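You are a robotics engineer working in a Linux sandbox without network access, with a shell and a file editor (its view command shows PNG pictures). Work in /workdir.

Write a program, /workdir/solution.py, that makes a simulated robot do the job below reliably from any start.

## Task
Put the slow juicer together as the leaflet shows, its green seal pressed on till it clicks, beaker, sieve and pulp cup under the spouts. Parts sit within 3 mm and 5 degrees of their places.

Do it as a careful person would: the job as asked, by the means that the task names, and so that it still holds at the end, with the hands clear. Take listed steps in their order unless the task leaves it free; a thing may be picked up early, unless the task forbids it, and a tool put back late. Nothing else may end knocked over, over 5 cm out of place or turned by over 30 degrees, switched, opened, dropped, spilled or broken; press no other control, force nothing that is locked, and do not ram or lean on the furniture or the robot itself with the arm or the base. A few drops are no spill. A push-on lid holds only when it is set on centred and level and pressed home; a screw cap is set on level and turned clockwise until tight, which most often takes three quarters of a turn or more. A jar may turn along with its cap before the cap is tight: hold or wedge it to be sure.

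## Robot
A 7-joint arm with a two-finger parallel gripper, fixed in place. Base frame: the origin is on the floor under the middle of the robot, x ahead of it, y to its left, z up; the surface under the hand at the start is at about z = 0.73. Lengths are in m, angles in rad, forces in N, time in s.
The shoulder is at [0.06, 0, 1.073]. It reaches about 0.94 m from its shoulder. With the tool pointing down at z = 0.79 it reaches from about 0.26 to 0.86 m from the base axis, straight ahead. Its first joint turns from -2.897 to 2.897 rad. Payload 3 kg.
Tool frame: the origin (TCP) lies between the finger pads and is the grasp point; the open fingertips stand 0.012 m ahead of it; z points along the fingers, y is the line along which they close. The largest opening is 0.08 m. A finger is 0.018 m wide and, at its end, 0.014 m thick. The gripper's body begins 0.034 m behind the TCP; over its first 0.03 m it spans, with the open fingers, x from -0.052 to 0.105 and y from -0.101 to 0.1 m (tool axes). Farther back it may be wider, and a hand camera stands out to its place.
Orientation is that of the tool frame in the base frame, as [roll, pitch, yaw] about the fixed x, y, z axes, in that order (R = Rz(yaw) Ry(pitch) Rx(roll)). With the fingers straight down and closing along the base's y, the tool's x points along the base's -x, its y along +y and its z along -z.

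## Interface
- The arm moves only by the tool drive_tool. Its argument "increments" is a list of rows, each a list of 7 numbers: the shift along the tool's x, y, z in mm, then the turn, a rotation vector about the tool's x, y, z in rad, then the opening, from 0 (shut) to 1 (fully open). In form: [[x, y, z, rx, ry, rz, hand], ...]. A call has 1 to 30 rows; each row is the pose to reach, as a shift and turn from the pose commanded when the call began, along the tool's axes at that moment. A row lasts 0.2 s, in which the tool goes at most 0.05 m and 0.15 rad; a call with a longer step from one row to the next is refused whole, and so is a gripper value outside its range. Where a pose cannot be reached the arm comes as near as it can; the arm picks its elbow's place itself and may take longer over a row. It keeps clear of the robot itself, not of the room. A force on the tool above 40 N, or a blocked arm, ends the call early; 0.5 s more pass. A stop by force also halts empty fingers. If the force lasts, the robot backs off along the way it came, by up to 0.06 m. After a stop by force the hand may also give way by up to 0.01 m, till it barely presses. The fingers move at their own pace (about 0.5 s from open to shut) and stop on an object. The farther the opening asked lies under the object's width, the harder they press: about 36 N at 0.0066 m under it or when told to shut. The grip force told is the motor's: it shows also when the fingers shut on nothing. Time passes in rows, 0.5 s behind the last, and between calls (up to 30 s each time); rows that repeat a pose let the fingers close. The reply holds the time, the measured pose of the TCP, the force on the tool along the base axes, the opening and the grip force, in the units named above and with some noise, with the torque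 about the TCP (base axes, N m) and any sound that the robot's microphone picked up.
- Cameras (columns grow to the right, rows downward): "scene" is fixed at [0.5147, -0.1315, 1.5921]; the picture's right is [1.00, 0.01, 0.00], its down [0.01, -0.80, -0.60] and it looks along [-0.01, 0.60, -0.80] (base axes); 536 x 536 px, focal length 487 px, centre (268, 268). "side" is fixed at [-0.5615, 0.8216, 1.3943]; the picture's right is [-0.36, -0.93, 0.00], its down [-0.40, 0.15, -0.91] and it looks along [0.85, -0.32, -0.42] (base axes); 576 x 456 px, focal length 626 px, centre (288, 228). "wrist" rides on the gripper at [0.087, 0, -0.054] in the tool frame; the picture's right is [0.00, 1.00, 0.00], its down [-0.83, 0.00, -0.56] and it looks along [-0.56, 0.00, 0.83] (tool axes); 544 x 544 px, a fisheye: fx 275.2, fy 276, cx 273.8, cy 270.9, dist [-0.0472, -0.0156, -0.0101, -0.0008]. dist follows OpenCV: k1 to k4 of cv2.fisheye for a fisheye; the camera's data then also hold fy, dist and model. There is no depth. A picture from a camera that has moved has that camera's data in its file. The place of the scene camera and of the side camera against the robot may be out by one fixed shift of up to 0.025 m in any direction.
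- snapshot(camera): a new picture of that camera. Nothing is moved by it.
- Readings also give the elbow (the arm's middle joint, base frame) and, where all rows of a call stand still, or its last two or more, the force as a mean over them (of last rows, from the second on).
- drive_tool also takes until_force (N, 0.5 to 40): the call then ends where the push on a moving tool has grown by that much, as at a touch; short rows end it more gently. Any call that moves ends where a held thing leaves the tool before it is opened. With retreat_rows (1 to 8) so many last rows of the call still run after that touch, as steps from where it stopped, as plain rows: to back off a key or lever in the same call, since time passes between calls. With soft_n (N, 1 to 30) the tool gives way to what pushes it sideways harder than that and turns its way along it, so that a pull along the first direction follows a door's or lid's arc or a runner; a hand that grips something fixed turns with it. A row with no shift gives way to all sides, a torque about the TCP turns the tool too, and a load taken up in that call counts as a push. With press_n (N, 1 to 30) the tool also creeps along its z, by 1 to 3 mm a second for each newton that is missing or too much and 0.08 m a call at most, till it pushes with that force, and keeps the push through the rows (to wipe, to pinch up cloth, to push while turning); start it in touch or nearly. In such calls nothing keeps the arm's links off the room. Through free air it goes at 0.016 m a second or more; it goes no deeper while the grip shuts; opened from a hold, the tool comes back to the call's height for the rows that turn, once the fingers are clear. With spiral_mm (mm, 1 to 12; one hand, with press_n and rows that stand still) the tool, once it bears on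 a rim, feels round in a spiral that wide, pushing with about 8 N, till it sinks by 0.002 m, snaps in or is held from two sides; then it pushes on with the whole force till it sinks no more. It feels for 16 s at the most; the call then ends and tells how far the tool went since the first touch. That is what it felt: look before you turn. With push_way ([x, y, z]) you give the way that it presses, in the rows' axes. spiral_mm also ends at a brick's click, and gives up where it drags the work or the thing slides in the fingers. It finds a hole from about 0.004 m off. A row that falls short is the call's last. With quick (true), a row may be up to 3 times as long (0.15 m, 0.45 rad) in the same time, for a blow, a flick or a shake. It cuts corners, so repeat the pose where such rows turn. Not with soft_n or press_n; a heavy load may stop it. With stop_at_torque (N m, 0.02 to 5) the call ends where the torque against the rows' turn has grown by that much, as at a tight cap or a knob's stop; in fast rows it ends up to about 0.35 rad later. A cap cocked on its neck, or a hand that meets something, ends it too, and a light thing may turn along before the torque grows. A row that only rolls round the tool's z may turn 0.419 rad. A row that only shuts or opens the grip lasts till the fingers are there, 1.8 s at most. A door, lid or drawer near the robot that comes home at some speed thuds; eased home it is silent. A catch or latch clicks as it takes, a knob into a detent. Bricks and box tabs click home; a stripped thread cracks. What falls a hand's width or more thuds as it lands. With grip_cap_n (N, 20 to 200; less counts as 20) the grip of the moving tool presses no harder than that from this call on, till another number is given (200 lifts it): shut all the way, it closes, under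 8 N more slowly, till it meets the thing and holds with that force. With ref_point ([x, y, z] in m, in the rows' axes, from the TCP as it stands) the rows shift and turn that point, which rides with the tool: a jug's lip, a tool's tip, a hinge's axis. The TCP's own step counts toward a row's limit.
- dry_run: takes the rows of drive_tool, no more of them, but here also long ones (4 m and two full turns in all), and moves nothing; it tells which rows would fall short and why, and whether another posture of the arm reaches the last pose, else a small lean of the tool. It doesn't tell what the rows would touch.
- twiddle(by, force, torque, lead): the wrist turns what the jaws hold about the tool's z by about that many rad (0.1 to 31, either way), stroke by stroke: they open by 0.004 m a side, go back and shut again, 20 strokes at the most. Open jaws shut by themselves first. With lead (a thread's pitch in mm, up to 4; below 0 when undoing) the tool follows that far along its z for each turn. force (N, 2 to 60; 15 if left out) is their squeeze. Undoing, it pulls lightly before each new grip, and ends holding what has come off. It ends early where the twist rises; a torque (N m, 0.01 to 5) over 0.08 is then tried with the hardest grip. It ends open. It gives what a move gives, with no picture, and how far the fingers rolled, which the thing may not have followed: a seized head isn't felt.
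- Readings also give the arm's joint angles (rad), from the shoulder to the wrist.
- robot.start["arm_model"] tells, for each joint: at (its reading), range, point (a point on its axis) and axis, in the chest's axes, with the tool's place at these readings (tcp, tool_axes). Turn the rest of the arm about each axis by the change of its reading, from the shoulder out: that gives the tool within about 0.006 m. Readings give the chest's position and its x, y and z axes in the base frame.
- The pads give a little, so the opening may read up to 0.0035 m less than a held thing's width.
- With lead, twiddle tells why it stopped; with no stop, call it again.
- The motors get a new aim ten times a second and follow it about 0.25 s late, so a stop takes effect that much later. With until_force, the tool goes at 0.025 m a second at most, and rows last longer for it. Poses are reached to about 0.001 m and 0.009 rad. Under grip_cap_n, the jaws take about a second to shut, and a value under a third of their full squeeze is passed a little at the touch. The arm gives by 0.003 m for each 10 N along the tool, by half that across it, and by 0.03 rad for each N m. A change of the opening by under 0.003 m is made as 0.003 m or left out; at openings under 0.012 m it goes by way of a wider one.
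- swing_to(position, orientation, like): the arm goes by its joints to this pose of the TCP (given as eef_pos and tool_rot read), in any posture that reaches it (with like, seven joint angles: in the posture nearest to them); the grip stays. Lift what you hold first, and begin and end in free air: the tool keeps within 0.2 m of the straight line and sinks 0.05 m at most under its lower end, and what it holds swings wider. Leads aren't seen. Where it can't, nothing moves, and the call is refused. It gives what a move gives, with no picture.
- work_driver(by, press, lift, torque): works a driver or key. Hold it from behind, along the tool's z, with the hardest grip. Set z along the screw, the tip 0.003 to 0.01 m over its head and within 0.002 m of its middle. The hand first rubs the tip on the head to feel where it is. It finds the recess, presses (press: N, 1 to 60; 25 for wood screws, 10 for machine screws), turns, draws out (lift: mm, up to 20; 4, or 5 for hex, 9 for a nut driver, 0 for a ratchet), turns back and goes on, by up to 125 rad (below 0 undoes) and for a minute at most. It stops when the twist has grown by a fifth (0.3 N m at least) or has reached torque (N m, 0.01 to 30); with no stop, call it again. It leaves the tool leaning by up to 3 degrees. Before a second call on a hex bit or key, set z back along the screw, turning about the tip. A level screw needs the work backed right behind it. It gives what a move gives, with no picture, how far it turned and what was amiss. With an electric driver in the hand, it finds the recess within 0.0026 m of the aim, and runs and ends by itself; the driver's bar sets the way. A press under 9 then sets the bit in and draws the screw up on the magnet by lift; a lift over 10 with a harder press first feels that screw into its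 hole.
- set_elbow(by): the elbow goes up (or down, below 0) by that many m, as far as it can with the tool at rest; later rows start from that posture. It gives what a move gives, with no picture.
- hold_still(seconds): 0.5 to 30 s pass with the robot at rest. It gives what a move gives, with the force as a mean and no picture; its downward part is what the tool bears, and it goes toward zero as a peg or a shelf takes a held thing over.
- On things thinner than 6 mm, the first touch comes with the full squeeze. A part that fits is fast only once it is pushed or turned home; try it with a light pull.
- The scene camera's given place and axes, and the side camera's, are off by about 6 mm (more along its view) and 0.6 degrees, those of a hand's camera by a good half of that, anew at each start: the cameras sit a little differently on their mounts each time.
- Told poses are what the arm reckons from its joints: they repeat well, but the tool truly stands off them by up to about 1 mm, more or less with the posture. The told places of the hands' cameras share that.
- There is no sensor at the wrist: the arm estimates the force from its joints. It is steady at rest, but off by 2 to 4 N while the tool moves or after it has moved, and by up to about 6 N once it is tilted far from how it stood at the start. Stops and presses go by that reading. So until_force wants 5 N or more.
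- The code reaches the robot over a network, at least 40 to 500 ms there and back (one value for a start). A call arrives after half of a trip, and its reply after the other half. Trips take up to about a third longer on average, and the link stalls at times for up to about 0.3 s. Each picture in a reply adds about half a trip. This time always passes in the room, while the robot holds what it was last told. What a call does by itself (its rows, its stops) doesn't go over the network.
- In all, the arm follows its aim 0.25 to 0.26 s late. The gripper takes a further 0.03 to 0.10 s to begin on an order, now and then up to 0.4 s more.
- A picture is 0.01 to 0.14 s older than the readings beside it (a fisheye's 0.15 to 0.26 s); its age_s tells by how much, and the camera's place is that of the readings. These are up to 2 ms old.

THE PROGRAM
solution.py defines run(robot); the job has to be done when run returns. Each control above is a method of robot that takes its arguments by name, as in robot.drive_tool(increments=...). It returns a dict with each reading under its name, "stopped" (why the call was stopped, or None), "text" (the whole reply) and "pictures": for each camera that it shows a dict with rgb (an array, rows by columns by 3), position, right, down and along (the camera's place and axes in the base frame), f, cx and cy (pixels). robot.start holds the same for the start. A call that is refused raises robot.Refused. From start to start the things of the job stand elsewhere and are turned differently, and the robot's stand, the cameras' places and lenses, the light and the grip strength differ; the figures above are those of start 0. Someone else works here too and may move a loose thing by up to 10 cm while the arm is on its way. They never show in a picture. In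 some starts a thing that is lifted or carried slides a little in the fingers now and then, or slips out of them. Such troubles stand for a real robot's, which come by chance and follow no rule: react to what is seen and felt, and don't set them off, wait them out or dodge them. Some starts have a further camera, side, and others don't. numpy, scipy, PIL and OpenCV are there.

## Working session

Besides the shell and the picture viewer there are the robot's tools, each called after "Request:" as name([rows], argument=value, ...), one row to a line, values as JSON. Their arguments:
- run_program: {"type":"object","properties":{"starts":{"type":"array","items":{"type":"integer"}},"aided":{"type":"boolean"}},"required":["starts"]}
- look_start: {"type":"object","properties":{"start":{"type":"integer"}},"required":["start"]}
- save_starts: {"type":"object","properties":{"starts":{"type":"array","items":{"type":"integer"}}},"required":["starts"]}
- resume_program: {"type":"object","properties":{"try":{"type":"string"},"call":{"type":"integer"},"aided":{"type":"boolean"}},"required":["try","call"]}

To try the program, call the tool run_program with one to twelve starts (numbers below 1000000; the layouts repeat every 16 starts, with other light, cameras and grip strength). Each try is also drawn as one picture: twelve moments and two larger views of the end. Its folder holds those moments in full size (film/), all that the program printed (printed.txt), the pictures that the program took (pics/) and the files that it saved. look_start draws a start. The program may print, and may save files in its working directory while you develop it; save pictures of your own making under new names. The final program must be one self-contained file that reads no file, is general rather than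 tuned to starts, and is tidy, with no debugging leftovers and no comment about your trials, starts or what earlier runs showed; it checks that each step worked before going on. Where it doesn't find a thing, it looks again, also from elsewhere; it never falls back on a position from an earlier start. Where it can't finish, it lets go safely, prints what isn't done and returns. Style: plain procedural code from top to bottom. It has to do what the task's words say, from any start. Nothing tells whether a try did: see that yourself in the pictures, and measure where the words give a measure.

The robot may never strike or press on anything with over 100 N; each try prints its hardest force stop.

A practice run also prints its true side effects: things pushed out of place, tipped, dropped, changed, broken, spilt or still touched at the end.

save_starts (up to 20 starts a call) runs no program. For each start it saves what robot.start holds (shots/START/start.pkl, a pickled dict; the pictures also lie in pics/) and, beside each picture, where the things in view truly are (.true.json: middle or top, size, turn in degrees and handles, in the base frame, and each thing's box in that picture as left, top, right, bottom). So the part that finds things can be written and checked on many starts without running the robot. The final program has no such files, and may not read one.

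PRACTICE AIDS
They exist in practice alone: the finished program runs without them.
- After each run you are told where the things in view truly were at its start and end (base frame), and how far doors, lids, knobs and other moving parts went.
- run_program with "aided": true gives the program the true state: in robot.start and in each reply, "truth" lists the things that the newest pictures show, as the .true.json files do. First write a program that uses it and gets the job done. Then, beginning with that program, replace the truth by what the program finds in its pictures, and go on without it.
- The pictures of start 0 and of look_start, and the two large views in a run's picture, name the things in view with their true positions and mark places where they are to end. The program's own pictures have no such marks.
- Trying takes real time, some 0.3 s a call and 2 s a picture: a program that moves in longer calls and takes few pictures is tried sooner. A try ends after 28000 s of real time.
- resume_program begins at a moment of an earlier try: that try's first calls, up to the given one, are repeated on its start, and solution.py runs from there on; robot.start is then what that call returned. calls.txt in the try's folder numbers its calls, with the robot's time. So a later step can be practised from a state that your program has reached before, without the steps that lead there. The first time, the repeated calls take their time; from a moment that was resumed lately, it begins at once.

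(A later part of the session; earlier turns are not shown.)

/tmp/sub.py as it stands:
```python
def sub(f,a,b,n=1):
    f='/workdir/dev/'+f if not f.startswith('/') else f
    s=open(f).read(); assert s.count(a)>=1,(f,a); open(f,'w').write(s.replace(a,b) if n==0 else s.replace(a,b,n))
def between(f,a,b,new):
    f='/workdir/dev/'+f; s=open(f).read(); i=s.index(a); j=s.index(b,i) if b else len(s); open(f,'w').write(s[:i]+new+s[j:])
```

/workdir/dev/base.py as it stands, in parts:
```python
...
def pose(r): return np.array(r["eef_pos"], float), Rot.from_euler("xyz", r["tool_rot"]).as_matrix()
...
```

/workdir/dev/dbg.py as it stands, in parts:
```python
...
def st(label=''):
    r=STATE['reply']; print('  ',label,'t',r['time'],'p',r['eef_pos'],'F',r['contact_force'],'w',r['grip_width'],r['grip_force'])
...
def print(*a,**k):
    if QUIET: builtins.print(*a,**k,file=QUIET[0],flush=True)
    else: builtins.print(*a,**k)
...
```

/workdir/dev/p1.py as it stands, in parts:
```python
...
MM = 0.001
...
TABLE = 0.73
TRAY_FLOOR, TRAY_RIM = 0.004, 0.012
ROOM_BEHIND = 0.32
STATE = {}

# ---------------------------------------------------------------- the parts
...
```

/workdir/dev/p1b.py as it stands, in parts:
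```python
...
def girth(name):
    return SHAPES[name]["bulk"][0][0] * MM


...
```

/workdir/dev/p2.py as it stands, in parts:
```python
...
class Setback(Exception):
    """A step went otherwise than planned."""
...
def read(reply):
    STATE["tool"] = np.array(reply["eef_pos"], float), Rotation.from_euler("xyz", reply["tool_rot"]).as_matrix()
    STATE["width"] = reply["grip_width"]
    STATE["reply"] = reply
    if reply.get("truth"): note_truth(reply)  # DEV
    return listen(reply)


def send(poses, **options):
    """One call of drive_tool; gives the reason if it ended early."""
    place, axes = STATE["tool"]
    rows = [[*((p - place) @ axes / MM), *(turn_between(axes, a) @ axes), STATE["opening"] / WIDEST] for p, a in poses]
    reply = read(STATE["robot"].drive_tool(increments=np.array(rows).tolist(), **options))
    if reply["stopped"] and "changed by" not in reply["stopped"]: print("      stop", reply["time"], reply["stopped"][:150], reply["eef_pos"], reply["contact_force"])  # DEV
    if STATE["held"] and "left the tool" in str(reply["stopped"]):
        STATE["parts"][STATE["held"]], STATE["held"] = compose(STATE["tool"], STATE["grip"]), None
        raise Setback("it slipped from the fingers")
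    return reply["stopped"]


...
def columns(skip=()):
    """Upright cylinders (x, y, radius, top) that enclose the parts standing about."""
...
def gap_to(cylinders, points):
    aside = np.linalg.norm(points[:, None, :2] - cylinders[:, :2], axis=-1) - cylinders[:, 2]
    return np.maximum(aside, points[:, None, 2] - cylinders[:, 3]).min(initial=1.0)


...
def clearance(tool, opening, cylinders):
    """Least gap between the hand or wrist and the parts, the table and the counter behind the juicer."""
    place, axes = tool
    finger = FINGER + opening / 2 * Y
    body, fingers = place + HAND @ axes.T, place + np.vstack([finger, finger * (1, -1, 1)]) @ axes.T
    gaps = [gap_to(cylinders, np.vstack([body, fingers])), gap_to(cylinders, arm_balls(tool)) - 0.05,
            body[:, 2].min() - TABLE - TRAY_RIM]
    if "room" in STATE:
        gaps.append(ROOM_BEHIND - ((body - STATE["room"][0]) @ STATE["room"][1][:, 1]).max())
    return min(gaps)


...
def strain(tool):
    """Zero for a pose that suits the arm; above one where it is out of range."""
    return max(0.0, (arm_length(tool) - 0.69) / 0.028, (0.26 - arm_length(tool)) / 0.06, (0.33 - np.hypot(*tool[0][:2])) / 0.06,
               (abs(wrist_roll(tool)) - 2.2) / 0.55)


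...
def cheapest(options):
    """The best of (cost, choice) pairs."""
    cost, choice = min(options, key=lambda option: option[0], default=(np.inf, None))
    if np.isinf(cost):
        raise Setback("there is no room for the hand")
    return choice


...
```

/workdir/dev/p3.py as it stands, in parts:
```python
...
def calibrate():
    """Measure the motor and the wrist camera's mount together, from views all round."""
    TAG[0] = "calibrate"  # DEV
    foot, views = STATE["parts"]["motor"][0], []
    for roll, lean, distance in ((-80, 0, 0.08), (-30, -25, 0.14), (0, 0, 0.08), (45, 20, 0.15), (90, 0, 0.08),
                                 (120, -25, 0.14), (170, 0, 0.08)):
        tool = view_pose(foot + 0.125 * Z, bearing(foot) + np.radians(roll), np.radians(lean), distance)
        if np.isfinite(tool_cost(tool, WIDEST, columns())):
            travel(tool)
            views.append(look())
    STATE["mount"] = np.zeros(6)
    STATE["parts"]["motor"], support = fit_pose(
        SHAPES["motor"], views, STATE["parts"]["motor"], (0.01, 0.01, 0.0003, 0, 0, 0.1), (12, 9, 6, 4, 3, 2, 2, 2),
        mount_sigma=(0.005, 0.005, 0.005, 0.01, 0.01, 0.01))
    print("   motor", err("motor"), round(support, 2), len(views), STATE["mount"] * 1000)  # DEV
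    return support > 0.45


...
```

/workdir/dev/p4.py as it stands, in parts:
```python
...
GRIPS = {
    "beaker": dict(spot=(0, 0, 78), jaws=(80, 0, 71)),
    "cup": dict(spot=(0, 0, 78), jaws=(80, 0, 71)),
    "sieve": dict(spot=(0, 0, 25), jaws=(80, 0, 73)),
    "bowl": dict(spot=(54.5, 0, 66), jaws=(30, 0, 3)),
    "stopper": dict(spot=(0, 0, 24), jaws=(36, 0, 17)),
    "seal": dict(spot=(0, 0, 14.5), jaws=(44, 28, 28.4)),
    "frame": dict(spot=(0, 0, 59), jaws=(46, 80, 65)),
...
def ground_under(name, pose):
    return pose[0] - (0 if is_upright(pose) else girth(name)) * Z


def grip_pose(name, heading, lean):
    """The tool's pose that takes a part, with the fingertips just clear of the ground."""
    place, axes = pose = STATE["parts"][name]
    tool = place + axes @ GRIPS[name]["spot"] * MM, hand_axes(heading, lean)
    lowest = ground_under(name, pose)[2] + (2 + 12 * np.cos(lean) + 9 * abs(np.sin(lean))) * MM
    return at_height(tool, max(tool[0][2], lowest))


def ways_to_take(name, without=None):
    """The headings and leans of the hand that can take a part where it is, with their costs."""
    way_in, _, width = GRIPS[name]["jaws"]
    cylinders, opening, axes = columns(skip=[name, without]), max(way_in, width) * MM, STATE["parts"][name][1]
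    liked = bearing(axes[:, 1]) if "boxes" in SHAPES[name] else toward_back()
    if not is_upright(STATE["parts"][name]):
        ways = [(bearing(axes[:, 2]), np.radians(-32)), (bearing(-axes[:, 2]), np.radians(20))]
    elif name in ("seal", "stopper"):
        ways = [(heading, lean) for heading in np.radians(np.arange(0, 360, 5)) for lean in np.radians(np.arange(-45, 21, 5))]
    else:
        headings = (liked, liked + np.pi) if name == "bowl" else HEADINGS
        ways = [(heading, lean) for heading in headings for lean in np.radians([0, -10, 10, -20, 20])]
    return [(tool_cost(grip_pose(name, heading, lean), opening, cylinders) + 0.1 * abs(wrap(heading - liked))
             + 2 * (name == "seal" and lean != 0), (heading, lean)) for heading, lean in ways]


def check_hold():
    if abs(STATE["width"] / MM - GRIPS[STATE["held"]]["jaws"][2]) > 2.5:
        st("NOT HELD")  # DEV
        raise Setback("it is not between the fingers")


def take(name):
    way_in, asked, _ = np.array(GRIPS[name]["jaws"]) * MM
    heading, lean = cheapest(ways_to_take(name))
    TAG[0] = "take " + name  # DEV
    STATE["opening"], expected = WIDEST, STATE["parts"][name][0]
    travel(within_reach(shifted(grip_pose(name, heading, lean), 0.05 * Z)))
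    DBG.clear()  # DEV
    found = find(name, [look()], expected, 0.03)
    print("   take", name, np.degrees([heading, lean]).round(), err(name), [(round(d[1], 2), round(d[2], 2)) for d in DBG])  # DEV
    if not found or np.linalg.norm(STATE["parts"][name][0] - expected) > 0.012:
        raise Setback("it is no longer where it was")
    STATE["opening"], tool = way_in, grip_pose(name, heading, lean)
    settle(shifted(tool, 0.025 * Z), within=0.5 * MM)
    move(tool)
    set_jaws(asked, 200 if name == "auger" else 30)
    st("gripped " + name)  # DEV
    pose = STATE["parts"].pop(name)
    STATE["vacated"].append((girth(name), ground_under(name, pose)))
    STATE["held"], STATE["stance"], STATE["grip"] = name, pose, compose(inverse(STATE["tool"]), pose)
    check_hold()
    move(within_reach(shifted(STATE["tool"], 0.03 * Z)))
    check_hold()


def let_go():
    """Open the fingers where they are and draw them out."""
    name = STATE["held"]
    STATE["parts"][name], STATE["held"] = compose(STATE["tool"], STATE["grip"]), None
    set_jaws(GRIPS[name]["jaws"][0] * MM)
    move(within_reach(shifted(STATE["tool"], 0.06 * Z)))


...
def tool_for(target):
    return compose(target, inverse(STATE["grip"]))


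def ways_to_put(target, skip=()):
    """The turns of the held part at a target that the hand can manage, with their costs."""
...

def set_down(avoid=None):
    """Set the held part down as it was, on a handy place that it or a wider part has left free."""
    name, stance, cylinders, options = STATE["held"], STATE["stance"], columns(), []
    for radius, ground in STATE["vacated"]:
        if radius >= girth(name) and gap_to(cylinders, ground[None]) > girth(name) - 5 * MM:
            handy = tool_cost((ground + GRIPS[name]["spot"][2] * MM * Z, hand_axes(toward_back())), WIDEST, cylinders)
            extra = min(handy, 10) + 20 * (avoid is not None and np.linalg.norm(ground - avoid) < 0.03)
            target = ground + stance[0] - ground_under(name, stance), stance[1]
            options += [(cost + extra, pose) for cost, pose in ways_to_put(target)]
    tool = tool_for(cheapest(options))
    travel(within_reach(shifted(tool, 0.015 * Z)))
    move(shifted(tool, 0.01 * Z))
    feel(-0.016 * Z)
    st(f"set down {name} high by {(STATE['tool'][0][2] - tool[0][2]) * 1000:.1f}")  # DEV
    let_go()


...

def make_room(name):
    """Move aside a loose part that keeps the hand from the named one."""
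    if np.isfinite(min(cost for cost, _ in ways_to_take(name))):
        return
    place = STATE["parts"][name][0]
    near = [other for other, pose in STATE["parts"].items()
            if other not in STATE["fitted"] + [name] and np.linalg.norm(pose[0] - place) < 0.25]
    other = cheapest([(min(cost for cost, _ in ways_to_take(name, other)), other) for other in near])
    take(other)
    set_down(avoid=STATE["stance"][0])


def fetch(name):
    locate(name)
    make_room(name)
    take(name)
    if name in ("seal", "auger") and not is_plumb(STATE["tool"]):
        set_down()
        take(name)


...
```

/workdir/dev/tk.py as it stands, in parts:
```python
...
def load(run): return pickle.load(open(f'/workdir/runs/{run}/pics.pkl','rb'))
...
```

```bash
cd /workdir; for s in 43 37 44 34 39 46 32; do echo == $s; grep -A1 "^   stopper \[" runs/053_start$s/log.txt | grep -v "^--" | paste - - | sed 's/  */ /g; s/\[ /[/g; s/ \]/]/g; s/truth stopper//; s/stopper//' | cut -c1-120; done
python3 - <<'E'
exec(open('/tmp/sub.py').read())
sub('p4.py','jaws=(44, 28, 28.4)','jaws=(44, 23, 23)')
sub('p3.py','return support > 0.45','return support > 0.6')
sub('p2.py','''    if STATE["held"] and "left the tool" in str(reply["stopped"]):
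''','''    if STATE["held"] and "left the tool" in str(reply["stopped"]):
        if STATE["held"] == "seal" and reply["grip_force"] > SEAL_SPRING:
            nearest = np.argmin([np.linalg.norm(p - STATE["tool"][0]) for p, _ in poses])
            return send(poses[nearest:], **options)
''')
sub('p1.py','ROOM_BEHIND = 0.32\n','ROOM_BEHIND = 0.32\nSEAL_SPRING = 1.2  # N; the squeezed seal pushes back harder than this\n')
between('p4.py','def check_hold','def take','''def is_held():
    """Whether the opening, and for the soft seal also the force, suit the part that should be in the fingers."""
    name = STATE["held"]
    if name == "seal":
        return STATE["reply"]["grip_force"] > SEAL_SPRING and STATE["width"] > 0.018
    return abs(STATE["width"] / MM - GRIPS[name]["jaws"][2]) < 2.5


def check_hold():
    if not is_held():
        st("NOT HELD")  # DEV
        raise Setback("it is not between the fingers")


''')
sub('p4.py','''    name = STATE["held"]
    if name and abs(STATE["width"] / MM - GRIPS[name]["jaws"][2]) > 2.5:
        let_go()''','''    if STATE["held"] and not is_held():
        let_go()''')
sub('p4.py','for heading in np.radians(np.arange(0, 360, 5)) for lean in np.radians(np.arange(-45, 21, 5))]','for heading in np.radians(np.arange(0, 360, 3)) for lean in np.radians(np.arange(-48, 22, 3))]')
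sub('p2.py','body[:, 2].min() - TABLE - TRAY_RIM]','body[:, 2].min() - TABLE - 2 * TRAY_FLOOR]')
sub('p1.py','TRAY_FLOOR, TRAY_RIM = 0.004, 0.012','TRAY_FLOOR = 0.004')
between('p4.py','def set_down','    tool = tool_for(cheapest(options))','''def cost_to_take(name, without=None):
    return min(cost for cost, _ in ways_to_take(name, without))


def set_down(room_for=None):
    """Set the held part down as it was, on a handy place that a part has left free, leaving room to take another."""
    name, stance, cylinders, options = STATE["held"], STATE["stance"], columns(), []
    for radius, ground in STATE["vacated"]:
        if radius >= footing(name) and gap_to(cylinders, ground[None]) > girth(name) - 5 * MM:
            STATE["parts"][name] = target = ground + stance[0] - ground_under(name, stance), stance[1]
            extra = min(cost_to_take(name), 10) + (cost_to_take(room_for) if room_for else 0)
            del STATE["parts"][name]
            options += [(cost + extra, pose) for cost, pose in ways_to_put(target)]
''')
sub('p4.py','STATE["vacated"].append((girth(name), ground_under(name, pose)))','STATE["vacated"].append((footing(name), ground_under(name, pose)))')
sub('p4.py','def grip_pose','''def footing(name):
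    """Radius of the ground that a part stands on."""
    return 34 * MM if name == "strainer" else girth(name)


def grip_pose''')
between('p4.py','def make_room','def fetch','''def make_room(name):
    """Move aside a loose part that keeps the hand from the named one."""
    if np.isfinite(cost_to_take(name)):
        return
    place = STATE["parts"][name][0]
    near = [other for other, pose in STATE["parts"].items()
            if other not in STATE["fitted"] + [name] and np.linalg.norm(pose[0] - place) < 0.35]
    take(cheapest([(cost_to_take(name, other), other) for other in near]))
    set_down(room_for=name)


''')
E
cat > /tmp/t26.py <<'E'
exec(open('/workdir/dev/tk.py').read())
import time
s,t=pickle.load(open('/workdir/runs/053_start43/state_stopper.pkl','rb')); STATE.update(s); TRUTH.update(t)
t0=time.time(); print({o:round(cost_to_take('seal',o),1) for o in (None,'strainer','frame')},time.time()-t0)
p=STATE['parts'].pop('strainer')
for r,g in STATE['vacated']:
    STATE['parts'].pop('strainer',0); gap=gap_to(columns(),g[None]); STATE['parts']['strainer']=(g,p[1]); c,w=min(ways_to_take('seal'),key=lambda o:o[0]); tool=grip_pose('seal',*w)
    print(r,g,round(gap,3),round(cost_to_take('strainer'),1),round(c,1),np.degrees(w),round(strain(tool),2),round(clearance(tool,.044,columns(['seal']))*1000,1))
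E
python3 /tmp/t26.py | sed 's/np.float64//g'
```

```text
== 43
  [1.8 0. 2.6] lean [-3.9 -2.1] 0.89	  ([0.464, 0.487, 0.893], -80.0, 3, [0.881, 0.905])
  [2.3 -1.6 0.2] lean [-4.1 -1.1] 0.83	  ([0.465, 0.486, 0.89], -79.0, 3, [0.879, 0.902])
  [2.3 -0.9 0.] lean [-5.7 -0.4] 0.92	  ([0.465, 0.486, 0.89], -79.0, 1, [0.879, 0.901])
  [2.4 -1.2 0.1] lean [-6. -1.2] 0.88	  ([0.465, 0.486, 0.89], -78.0, 1, [0.879, 0.901])
  [2.2 0.8 0.] lean [-6.1 -1.8] 0.9	  ([0.464, 0.488, 0.89], -79.0, 0, [0.879, 0.901])
== 37
  [-0.1 1. 0.9] lean [-2.8 -2.3] 0.93	  ([0.322, 0.416, 0.891], -80.0, 2, [0.88, 0.902])
  [0.9 1.3 0.2] lean [-2.7 -1.2] 0.94	  ([0.323, 0.417, 0.89], -80.0, 2, [0.879, 0.902])
== 44
  [0.6 0.1 -0.] lean [-2.2 -2.4] 0.93	  ([0.528, 0.399, 0.891], -79.0, 4, [0.879, 0.902])
  [0.9 0.5 -0.1] lean [-1.7 -1.9] 0.92	  ([0.529, 0.4, 0.89], -79.0, 3, [0.879, 0.902])
== 34
  [0.6 1.3 1.8] lean [-7.2 -1.7] 0.89	  ([0.321, 0.416, 0.892], 173.0, 3, [0.88, 0.903])
  [1.1 0.5 0.5] lean [-3.8 -0.1] 0.9	  ([0.322, 0.416, 0.89], 173.0, 2, [0.879, 0.902])
  [1.9 0.1 0.4] lean [-4.5 -0.9] 0.94	  ([0.323, 0.415, 0.89], 174.0, 2, [0.879, 0.902])
  [2. 0.4 0.1] lean [-4. -2.] 0.9	  ([0.323, 0.415, 0.89], 175.0, 1, [0.879, 0.902])
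== 39
  [-0.1 1.1 0.5] lean [-5.4 -1.7] 0.87	  ([0.463, 0.416, 0.89], 59.0, 2, [0.879, 0.902])
  [1.4 0.8 -0.] lean [-4.1 -2.] 0.88	  ([0.465, 0.416, 0.89], 60.0, 2, [0.879, 0.902])
  [1.8 1. 0.] lean [-4.7 -1.4] 0.9	  ([0.465, 0.416, 0.89], 59.0, 2, [0.879, 0.902])
  [1.6 0.6 -0.4] lean [-4.5 -0.7] 0.9	  ([0.465, 0.416, 0.89], 60.0, 2, [0.879, 0.902])
== 46
  [0.9 1.4 2.4] lean [-2.9 -1.2] 0.87	  ([0.357, 0.311, 0.893], -61.0, 2, [0.882, 0.905])
  [1.3 1.5 0.1] lean [-2.4 -1.4] 0.92	  ([0.358, 0.311, 0.89], -61.0, 3, [0.879, 0.902])
== 32
  [0.4 0.4 2.9] lean [-6.1 1.6] 0.9	  ([0.392, 0.418, 0.894], 0.0, 5, [0.882, 0.906])
  [0.8 0.1 -0.1] lean [-1.6 -0.1] 0.94	  ([0.393, 0.417, 0.89], 0.0, 3, [0.879, 0.902])
{None: (inf), 'strainer': (7.8), 'frame': (inf)} 0.8894875049591064
0.036000000000000004 [0.67 0.33 0.73] 0.054 0.0 7.8 [213. -39.] 0.99 5.6
0.036000000000000004 [0.67 0.33 0.73] 0.052 0.0 7.8 [213. -39.] 0.99 5.6
0.036000000000000004 [0.74 0.24 0.73] 0.061 0.0 7.8 [213. -39.] 0.99 5.6
0.037 [0.78 0.36 0.73] 0.122 0.5 7.8 [213. -39.] 0.99 5.6
0.056 [0.25 0.59 0.73] 0.087 0.0 8.1 [213. -39.] 0.99 4.7
0.009000000000000001 [0.38 0.55 0.73] 0.042 0.2 inf [  0. -48.] 7.78 -9.0
```

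```bash
cd /workdir; ls; ls dev; cat mk.sh; wc -l dev/p*.py; cat dev/e_main.py
```

```text
callat.sh
dev
lg.sh
mk.sh
pics
runs
shots
solution.py
start0
base.py
dbg.py
e.py
e1.py
e_main.py
meas.py
mount14.pkl
old
p1.py
p1b.py
p2.py
p3.py
p3_old.py
p4.py
p4_old.py
sv.py
tk.py
tune.py
vis.py
#!/bin/bash
# mk.sh [state.pkl] : development build
cd /workdir
cat dev/p1.py dev/p1b.py dev/dbg.py dev/p2.py dev/p3.py dev/p4.py > solution.py
if [ -n "$1" ]; then python3 -c "print('BLOB =',repr(open('$1','rb').read())); print('AGAIN =','$1'.endswith('_in.pkl'))" >> solution.py; fi
cat dev/e.py >> solution.py
python3 -c "import solution"
  320 dev/p1.py
  157 dev/p1b.py
  246 dev/p2.py
  117 dev/p3.py
   21 dev/p3_old.py
  460 dev/p4.py
  155 dev/p4_old.py
 1476 total


whole_run=run
def run(robot):
    QUIET.append(open('log.txt','w'))
    try:
        if 'BLOB' in globals():
            restore(robot,BLOB); read(robot.start)
            for name in ORDER:
                if name not in STATE['fitted']: install(name)
                elif name==STATE['fitted'][-1] and name in METHODS and AGAIN: persist(METHODS[name][2], name)
            stand_down()
        else: whole_run(robot)
        builtins.print('END',STATE['fitted'][-1])
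    except Exception as e:
        print(traceback.format_exc()); builtins.print('FAILED',STATE['fitted'][-1],repr(e))
    finally:
        dump()
```

```bash
cd /workdir; cat dev/p4.py
```

```text
# ---------------------------------------------------------------- taking a part
# spot: where the TCP goes, in the part's frame; jaws: opening on the way in, opening asked, width held (mm)
GRIPS = {
    "beaker": dict(spot=(0, 0, 78), jaws=(80, 0, 71)),
    "cup": dict(spot=(0, 0, 78), jaws=(80, 0, 71)),
    "sieve": dict(spot=(0, 0, 25), jaws=(80, 0, 73)),
    "bowl": dict(spot=(54.5, 0, 66), jaws=(30, 0, 3)),
    "stopper": dict(spot=(0, 0, 24), jaws=(36, 0, 17)),
    "seal": dict(spot=(0, 0, 14.5), jaws=(44, 23, 23)),
    "frame": dict(spot=(0, 0, 59), jaws=(46, 80, 65)),
    "strainer": dict(spot=(0, 0, 65), jaws=(34, 80, 50)),
    "auger": dict(spot=(0, 0, 73), jaws=(40, 0, 19.5)),
    "lid": dict(spot=(0, -16, 86), jaws=(64, 0, 42)),
    "pusher": dict(spot=(0, 0, 78), jaws=(64, 0, 43)),
}
HEADINGS = np.radians(np.arange(0, 360, 10))


def is_plumb(tool):
    return tool[1][2, 2] < -0.998


def toward_back():
    return bearing(STATE["parts"]["motor"][1][:, 1])


def ground_under(name, pose):
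    return pose[0] - (0 if is_upright(pose) else girth(name)) * Z


def footing(name):
    """Radius of the ground that a part stands on."""
    return 34 * MM if name == "strainer" else girth(name)


def grip_pose(name, heading, lean):
    """The tool's pose that takes a part, with the fingertips just clear of the ground."""
    place, axes = pose = STATE["parts"][name]
    tool = place + axes @ GRIPS[name]["spot"] * MM, hand_axes(heading, lean)
    lowest = ground_under(name, pose)[2] + (2 + 12 * np.cos(lean) + 9 * abs(np.sin(lean))) * MM
    return at_height(tool, max(tool[0][2], lowest))


def ways_to_take(name, without=None):
    """The headings and leans of the hand that can take a part where it is, with their costs."""
    way_in, _, width = GRIPS[name]["jaws"]
    cylinders, opening, axes = columns(skip=[name, without]), max(way_in, width) * MM, STATE["parts"][name][1]
    liked = bearing(axes[:, 1]) if "boxes" in SHAPES[name] else toward_back()
    if not is_upright(STATE["parts"][name]):
        ways = [(bearing(axes[:, 2]), np.radians(-32)), (bearing(-axes[:, 2]), np.radians(20))]
    elif name in ("seal", "stopper"):
        ways = [(heading, lean) for heading in np.radians(np.arange(0, 360, 3)) for lean in np.radians(np.arange(-48, 22, 3))]
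    else:
        headings = (liked, liked + np.pi) if name == "bowl" else HEADINGS
        ways = [(heading, lean) for heading in headings for lean in np.radians([0, -10, 10, -20, 20])]
    return [(tool_cost(grip_pose(name, heading, lean), opening, cylinders) + 0.1 * abs(wrap(heading - liked))
             + 2 * (name == "seal" and lean != 0), (heading, lean)) for heading, lean in ways]


def is_held():
    """Whether the opening, and for the soft seal also the force, suit the part that should be in the fingers."""
    name = STATE["held"]
    if name == "seal":
        return STATE["reply"]["grip_force"] > SEAL_SPRING and STATE["width"] > 0.018
    return abs(STATE["width"] / MM - GRIPS[name]["jaws"][2]) < 2.5


def check_hold():
    if not is_held():
        st("NOT HELD")  # DEV
        raise Setback("it is not between the fingers")


def take(name):
    way_in, asked, _ = np.array(GRIPS[name]["jaws"]) * MM
    heading, lean = cheapest(ways_to_take(name))
    TAG[0] = "take " + name  # DEV
    STATE["opening"], expected = WIDEST, STATE["parts"][name][0]
    travel(within_reach(shifted(grip_pose(name, heading, lean), 0.05 * Z)))
    DBG.clear()  # DEV
    found = find(name, [look()], expected, 0.03)
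    print("   take", name, np.degrees([heading, lean]).round(), err(name), [(round(d[1], 2), round(d[2], 2)) for d in DBG])  # DEV
    if not found or np.linalg.norm(STATE["parts"][name][0] - expected) > 0.012:
        raise Setback("it is no longer where it was")
    STATE["opening"], tool = way_in, grip_pose(name, heading, lean)
    settle(shifted(tool, 0.025 * Z), within=0.5 * MM)
    move(tool)
    set_jaws(asked, 200 if name == "auger" else 30)
    st("gripped " + name)  # DEV
    pose = STATE["parts"].pop(name)
    STATE["vacated"].append((footing(name), ground_under(name, pose)))
    STATE["held"], STATE["stance"], STATE["grip"] = name, pose, compose(inverse(STATE["tool"]), pose)
    check_hold()
    move(within_reach(shifted(STATE["tool"], 0.03 * Z)))
    check_hold()


def let_go():
    """Open the fingers where they are and draw them out."""
    name = STATE["held"]
    STATE["parts"][name], STATE["held"] = compose(STATE["tool"], STATE["grip"]), None
    set_jaws(GRIPS[name]["jaws"][0] * MM)
    move(within_reach(shifted(STATE["tool"], 0.06 * Z)))


# ---------------------------------------------------------------- placing a part
# The part that carries it, its foot in that part's frame, and the depth to which it goes in (mm).
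HOMES = {"beaker": ("motor", SEAT["beaker"], 5), "cup": ("motor", SEAT["cup"], 5), "sieve": ("beaker", (0, 0, 66), 18),
         "bowl": ("motor", (0, 0, 122), 44), "stopper": ("bowl", (-66, -46, 27), 10), "seal": ("bowl", (0, 0, 11), 25),
         "frame": ("bowl", (0, 0, 10), 66), "strainer": ("bowl", (0, 0, 10), 66), "auger": ("bowl", (0, 0, 10), 66),
         "lid": ("bowl", (0, 0, 69), 18), "pusher": ("lid", (0, -16, 29), 67)}
INSIDE = ("seal", "frame", "strainer", "auger")
ROUND = [turn(angle * Z) @ X for angle in np.radians([0, 180, 120, 300, 60, 240])]


def home(name):
    host, offset, _ = HOMES[name]
    return compose(STATE["parts"][host], (np.array(offset) * MM, np.eye(3)))


def tool_for(target):
    return compose(target, inverse(STATE["grip"]))


def ways_to_put(target, skip=()):
    """The turns of the held part at a target that the hand can manage, with their costs."""
    cylinders, options = columns(skip), []
    for spin in [0] if "boxes" in SHAPES[STATE["held"]] else HEADINGS:
        pose = target[0], turn(spin * Z) @ target[1]
        tool = tool_for(pose)
        cost = tool_cost(tool, STATE["width"] + 0.008, cylinders) + 0.1 * abs(wrap(as_numbers(tool)[6] - toward_back()))
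        options.append((cost, pose))
    return options


def cost_to_take(name, without=None):
    return min(cost for cost, _ in ways_to_take(name, without))


def set_down(room_for=None):
    """Set the held part down as it was, on a handy place that a part has left free, leaving room to take another."""
    name, stance, cylinders, options = STATE["held"], STATE["stance"], columns(), []
    for radius, ground in STATE["vacated"]:
        if radius >= footing(name) and gap_to(cylinders, ground[None]) > girth(name) - 5 * MM:
            STATE["parts"][name] = target = ground + stance[0] - ground_under(name, stance), stance[1]
            extra = min(cost_to_take(name), 10) + (cost_to_take(room_for) if room_for else 0)
            del STATE["parts"][name]
            options += [(cost + extra, pose) for cost, pose in ways_to_put(target)]
    tool = tool_for(cheapest(options))
    travel(within_reach(shifted(tool, 0.015 * Z)))
    move(shifted(tool, 0.01 * Z))
    feel(-0.016 * Z)
    st(f"set down {name} high by {(STATE['tool'][0][2] - tool[0][2]) * 1000:.1f}")  # DEV
    let_go()


def bring_over(name):
    """Carry the held part above its place and measure it there; gives the tool's pose that puts it home."""
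    TAG[0] = "put " + name  # DEV
    target = cheapest(ways_to_put(home(name), ("motor", "bowl", *INSIDE) if name in INSIDE else ()))
    travel(shifted(tool_for(target), (HOMES[name][2] + 15) * MM * Z))
    check_hold()
    if measure_grip() < 0.3:
        raise Setback("it does not sit right in the fingers")
    return tool_for(target)


def lower(tool, depth, slack):
    """Lower the held part to a pose of the tool; where it catches, try it a little turned or shifted."""
    place, axes = compose(tool, STATE["grip"])
    if "boxes" in SHAPES[STATE["held"]]:
        tries = [(place, turn(spin * Z) @ axes) for spin in np.radians([0, 1.5, -1.5, 3, -3])]
        tries += [(place + 1.4 * MM * way, axes) for way in ROUND]
    else:
        tries = [(place, axes)] + [(place + radius * MM * way, axes) for radius in (1.2, 2.4) for way in ROUND]
    lift = depth + 4 * MM
    for target in tries:
        settle(shifted(tool_for(target), lift * Z), STATE["grip"][0])
        touched = feel(-(lift + 5 * MM) * Z, step=4 * MM)
        high = STATE["tool"][0][2] - tool[0][2]
        st(f"down {STATE['held']} {((target[0] - place)[:2] * 1000).round(1)} {np.degrees(turn_between(axes, target[1])[2]):.1f}: high by {high * 1000:.1f}")  # DEV
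        if not touched:
            raise Setback("there is nothing under it")
        if high < slack:
            return
        lift = high + 4 * MM
    raise Setback("it does not go in")


def put_plain(name):
    lower(bring_over(name), HOMES[name][2] * MM, (2.2 if name in SEAT else 3.5) * MM)
    let_go()


def sits_right(name):
    """Look at a part's place and tell whether the part is in it."""
    TAG[0] = "inspect " + name  # DEV
    STATE["opening"], target = WIDEST, home(name)
    STATE["parts"][name] = target
    headings = (toward_back() + np.pi / 2, toward_back()) if name in ("bowl", "lid") else (as_numbers(STATE["tool"])[6],)
    views = close_views(name, headings, 0.04)
    (place, axes), support = fit_pose(SHAPES[name], views, target, (0.002, 0.002, 0.002, 0.03, 0.03, 0.03), (6, 4, 3, 2, 2),
                                      others=neighbours(name))
    spin = wrap(bearing(axes[:, 0]) - bearing(target[1][:, 0]))
    print("   inspect", name, ((place - target[0]) * 1000).round(1), np.degrees(turn_between(target[1], axes)).round(1), round(support, 2), err(name)); show(name)  # DEV
    STATE["parts"][name] = np.r_[place[:2], target[0][2]], turn(spin * Z) @ target[1]
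    return support > 0.4 and np.linalg.norm(place - target[0]) < 4 * MM and np.linalg.norm(tipping(Z, axes[:, 2])) < 0.09


def press(force, deepest=0.0, drift=np.zeros(3), steps=1):
    """Press down in short steps, drifting sideways over so many of them, until the force, a depth or a click."""
    (place, axes), clicks = STATE["tool"], STATE["clicks"]
    for step in range(1, 16):
        sink = 2 * MM * (STATE["reply"]["contact_force"][2] < force)
        aim = np.r_[(place + drift * min(1, step / steps))[:2], STATE["tool"][0][2] - sink]
        stopped = send([(aim, axes)] * 3)
        LOG.append(f"{(STATE['tool'][0][2] - place[2]) * 1000:.1f}@{STATE['reply']['contact_force'][2]:.0f}")  # DEV
        if stopped or STATE["clicks"] > clicks or STATE["tool"][0][2] < deepest:
            break
        if step >= steps and STATE["reply"]["contact_force"][2] > force:
            break
    print("      press", " ".join(LOG)); LOG.clear()  # DEV


def unload():
    send([shifted(STATE["tool"], 0.012 * Z)] * 3)


# ---------------------------------------------------------------- the stopper
STOPPER_HEAD = dict(body=[(0, 8), (8.8, 8), (8.8, 20.6), (7.5, 22), (0, 22)])
BOWL_GIVE = 2.3 * MM  # so far the socket moves outward as the bowl tips under a push


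def outward():
    return unit((home("stopper")[0] - STATE["parts"]["bowl"][0]) * (1, 1, 0))


def put_stopper(name):
    tool = bring_over(name)
    lower(tool, HOMES[name][2] * MM, 8 * MM)
    press(12, tool[0][2] - 2 * MM, BOWL_GIVE * outward(), 4)
    let_go()


def see_stopper(name):
    """Measure the stopper from two sides and tell whether it is in its socket."""
    TAG[0] = "see stopper"  # DEV
    STATE["opening"], STATE["parts"][name] = WIDEST, home(name)
    views = close_views(name, bearing(-outward()) + np.radians([-50, 50]), 0.05)
    STATE["parts"][name], support = fit_pose(STOPPER_HEAD, views, home(name), (0.003, 0.003, 0.002, 0.3, 0.3, 0),
                                             (8, 6, 4, 3, 2, 2), home(name)[0] + 15 * MM * Z)
    pose = STATE["parts"][name]  # DEV
    print("   stopper", ((pose[0] - home("stopper")[0]) * 1000).round(1), "lean", np.degrees(pose[1][:2, 2]).round(1), round(support, 2)); show("stopper")  # DEV
    return support > 0.55


def push_stopper_home(name):
    """Press the stopper with the shut fingertips, drawing it upright, until it sits."""
    for attempt in range(5):
        place, axes = STATE["parts"][name]
        STATE["opening"] = 0
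        travel((place + 22 * MM * axes[:, 2] + 20 * MM * Z, hand_axes(bearing(-outward()))))
        feel(-14 * MM * Z)
        press(18 + 3 * attempt, drift=BOWL_GIVE / 2 * outward() - 0.02 * axes[:, 2], steps=6)
        unload()
        if not see_stopper(name):
            raise Setback("it has left its socket")
        place, axes = STATE["parts"][name]
        if place[2] < home(name)[0][2] + (0.8 + 0.2 * attempt) * MM and axes[2, 2] > np.cos(np.radians(3.5 + attempt)):
            return
    raise Setback("it does not go home")


# ---------------------------------------------------------------- the seal
HUB = dict(body=[(0, 10), (11, 10), (11, 22), (6, 22), (6, 34), (0, 34)])
ROCKING = ((0, 1), (0, 2), (0, 3), (1.5, 2), (1.5, 0.5), (0, 1), (-1.5, 0.5), (-1.5, 2), (0, 1.5), (0, 0), (0, -1.5), (0, 0))


def put_seal(name):
    """Pass the seal down the shaft as far as the hand fits into the bowl, and let it drop onto the hub."""
    tool = bring_over(name)
    lowest = STATE["parts"]["bowl"][0][2] + 0.042
    settle(at_height(tool, lowest + 0.011))
    feel(-0.011 * Z)
    st("seal down")  # DEV
    if STATE["tool"][0][2] > lowest + 0.004:
        raise Setback("it does not go onto the shaft")
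    let_go()


def see_seal(name):
    """Measure the seal from two sides and tell whether it is round the shaft, level or cocked."""
    TAG[0] = "see seal"  # DEV
    bowl, fits = STATE["parts"]["bowl"], []
    STATE["opening"] = WIDEST
    views = close_views("bowl", (toward_back() + np.pi / 2, toward_back()), 0.02)
    for tilt, height, aside, count in ((0, 12, 0, 1), (12, 18, 2, 8), (25, 18, 0, 8), (0, 22, 3, 6)):
        for way in (turn(angle * Z) @ X for angle in np.arange(count) * 2 * np.pi / count):
            guess = bowl[0] + (height * Z + aside * way) * MM, turn(np.radians(tilt) * np.cross(Z, way))
            fits.append(fit_pose(SHAPES[name], views, guess, (0.002, 0.002, 0.002, 0.15, 0.15, 0), (4, 3, 2, 2), others=[(HUB, bowl)]))
    STATE["parts"][name], support = max(fits, key=lambda fit: fit[1])
    pose = STATE["parts"][name]  # DEV
    print("   seal", ((pose[0] - bowl[0]) * 1000).round(1), "tilt", np.degrees(np.arccos(pose[1][2, 2])).round(1), "high", np.degrees(bearing(-pose[1][:, 2])).round(), round(support, 2)); show("seal")  # DEV
    return support > 0.55


def auger_over_hub(side):
    """The tool's pose that holds the auger off the hub's middle, so that its skirt lies over one side of the seal."""
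    foot = STATE["parts"]["bowl"][0] - 0.012 * side + 0.038 * Z
    tools = [(foot - axes @ STATE["grip"][0], axes) for axes in (hand_axes(bearing(side) + k * np.pi / 2) for k in (1, -1))]
    return min(tools, key=lambda tool: abs(wrist_roll(tool)))


def work_seal(side, force):
    """Draw the auger's skirt across the hub, which levels a cocked seal, till it sinks onto the seal; then press and rock."""
    travel(shifted(auger_over_hub(side), 0.045 * Z))
    if measure_grip() < 0.3:
        raise Setback("the auger does not sit right in the fingers")
    tool, clicks = auger_over_hub(side), STATE["clicks"]
    hub_top = STATE["parts"]["bowl"][0][2] + 0.022 + STATE["grip"][0][2]
    settle(tool, STATE["grip"][0], 0.5 * MM)
    feel(-0.022 * Z)
    foot_at("touch", side)  # DEV
    press(11, min(hub_top - 0.7 * MM, STATE["tool"][0][2] - 1.4 * MM), 6 * MM * side, 12)
    foot_at("drawn", side)  # DEV
    if STATE["clicks"] == clicks and STATE["tool"][0][2] < hub_top:
        press(force, hub_top - 6 * MM)
        place, axes = STATE["tool"]
        foot = place + axes @ STATE["grip"][0]
        leans = [turn(np.radians(a * side + b * np.cross(Z, side))) @ axes for a, b in ROCKING for _ in range(2)]
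        if STATE["clicks"] == clicks:
            send([(foot - lean @ STATE["grip"][0], lean) for lean in leans])
        foot_at("rocked", side)  # DEV
    unload()
    move(shifted(tool, 0.045 * Z))


def click_seal(name):
    """The fingers cannot reach the seal in the bowl, so the auger's skirt presses it on."""
    axes = STATE["parts"][name][1]
    side = unit(-axes[:, 2] * (1, 1, 0)) if axes[2, 2] < np.cos(0.1) else turn(toward_back() * Z) @ Y
    if STATE["clicks"] == 0:
        fetch("auger")
        for attempt in range(6):
            if STATE["clicks"] == 0:
                TAG[0] = "work seal"  # DEV
                work_seal(turn(2.4 * attempt * Z) @ side, min(24 + 3 * attempt, 31))
        set_down()
    if not see_seal(name) or STATE["clicks"] == 0:
        raise Setback("it has not clicked")
    sits_right("bowl")


# ---------------------------------------------------------------- the job
ORDER = ("beaker", "cup", "sieve", "bowl", "stopper", "seal", "frame", "strainer", "auger", "lid", "pusher")
# How a part is put in, how that is checked, and how it is then pressed home.
METHODS = {"stopper": (put_stopper, see_stopper, push_stopper_home), "seal": (put_seal, see_seal, click_seal)}


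def make_room(name):
    """Move aside a loose part that keeps the hand from the named one."""
    if np.isfinite(cost_to_take(name)):
        return
    place = STATE["parts"][name][0]
    near = [other for other, pose in STATE["parts"].items()
            if other not in STATE["fitted"] + [name] and np.linalg.norm(pose[0] - place) < 0.35]
    take(cheapest([(cost_to_take(name, other), other) for other in near]))
    set_down(room_for=name)


def fetch(name):
    locate(name)
    make_room(name)
    take(name)
    if name in ("seal", "auger") and not is_plumb(STATE["tool"]):
        set_down()
        take(name)


def rise():
    """Go slowly up by a hand's breadth, as far as the arm will."""
    start, end = STATE["tool"], within_reach(shifted(STATE["tool"], 0.07 * Z))
    send([(place, start[1]) for place in np.linspace(start[0], end[0], 15)[1:]])


def back_off():
    """Rise clear after a setback, and set down what is still in the hand."""
    if STATE["held"] and not is_held():
        let_go()
    rise()
    if STATE["held"]:
        set_down()


def persist(step, name):
    """Do a step, and begin it anew after a setback."""
    for tries_left in range(4, -1, -1):
        try:
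            return step(name)
        except Setback as setback:
            print(f"{name}: {setback}.")
            back_off()
            if tries_left == 0:
                raise


def place_part(name):
    """Put a part in its place, unless it has already got there."""
    put, is_there, _ = METHODS.get(name, (put_plain, sits_right, None))
    if name in STATE["parts"] and np.linalg.norm((STATE["parts"][name][0] - home(name)[0])[:2]) < 0.03:
        if is_there(name):
            return
        del STATE["parts"][name]
    fetch(name)
    mark(name + "_held")  # DEV
    put(name)
    if not is_there(name):
        raise Setback("it is not in its place")


def install(name):
    STATE["clicks"] = 0
    persist(place_part, name)
    STATE["fitted"].append(name)
    if name in METHODS:
        mark(name + "_in")  # DEV
        persist(METHODS[name][2], name)
    mark(name)  # DEV


def stand_down():
    """End with an empty hand, well above everything."""
    try:
        if STATE["held"]:
            feel(-0.25 * Z, step=0.01)
            let_go()
    except Setback as setback:
        print(f"Letting go: {setback}.")
    rise()
    rise()


def run(robot):
    STATE.update(robot=robot, mount=np.zeros(6), parts={}, vacated=[], fitted=["motor"], held=None, clicks=0, opening=WIDEST)
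    read(robot.start)
    to_do = list(ORDER)
    try:
        persist(find_motor, "motor")
        persist(survey, [name for name in CUES if name in ORDER])
        mark("survey")  # DEV
        while to_do:
            install(to_do[0])
            to_do.pop(0)
        print("The juicer is put together.")
    except (Setback, robot.Refused) as trouble:
        print(traceback.format_exc())  # DEV
        print(f"Stopped: {trouble}. Not done: {', '.join(to_do)}.")
    stand_down()
```

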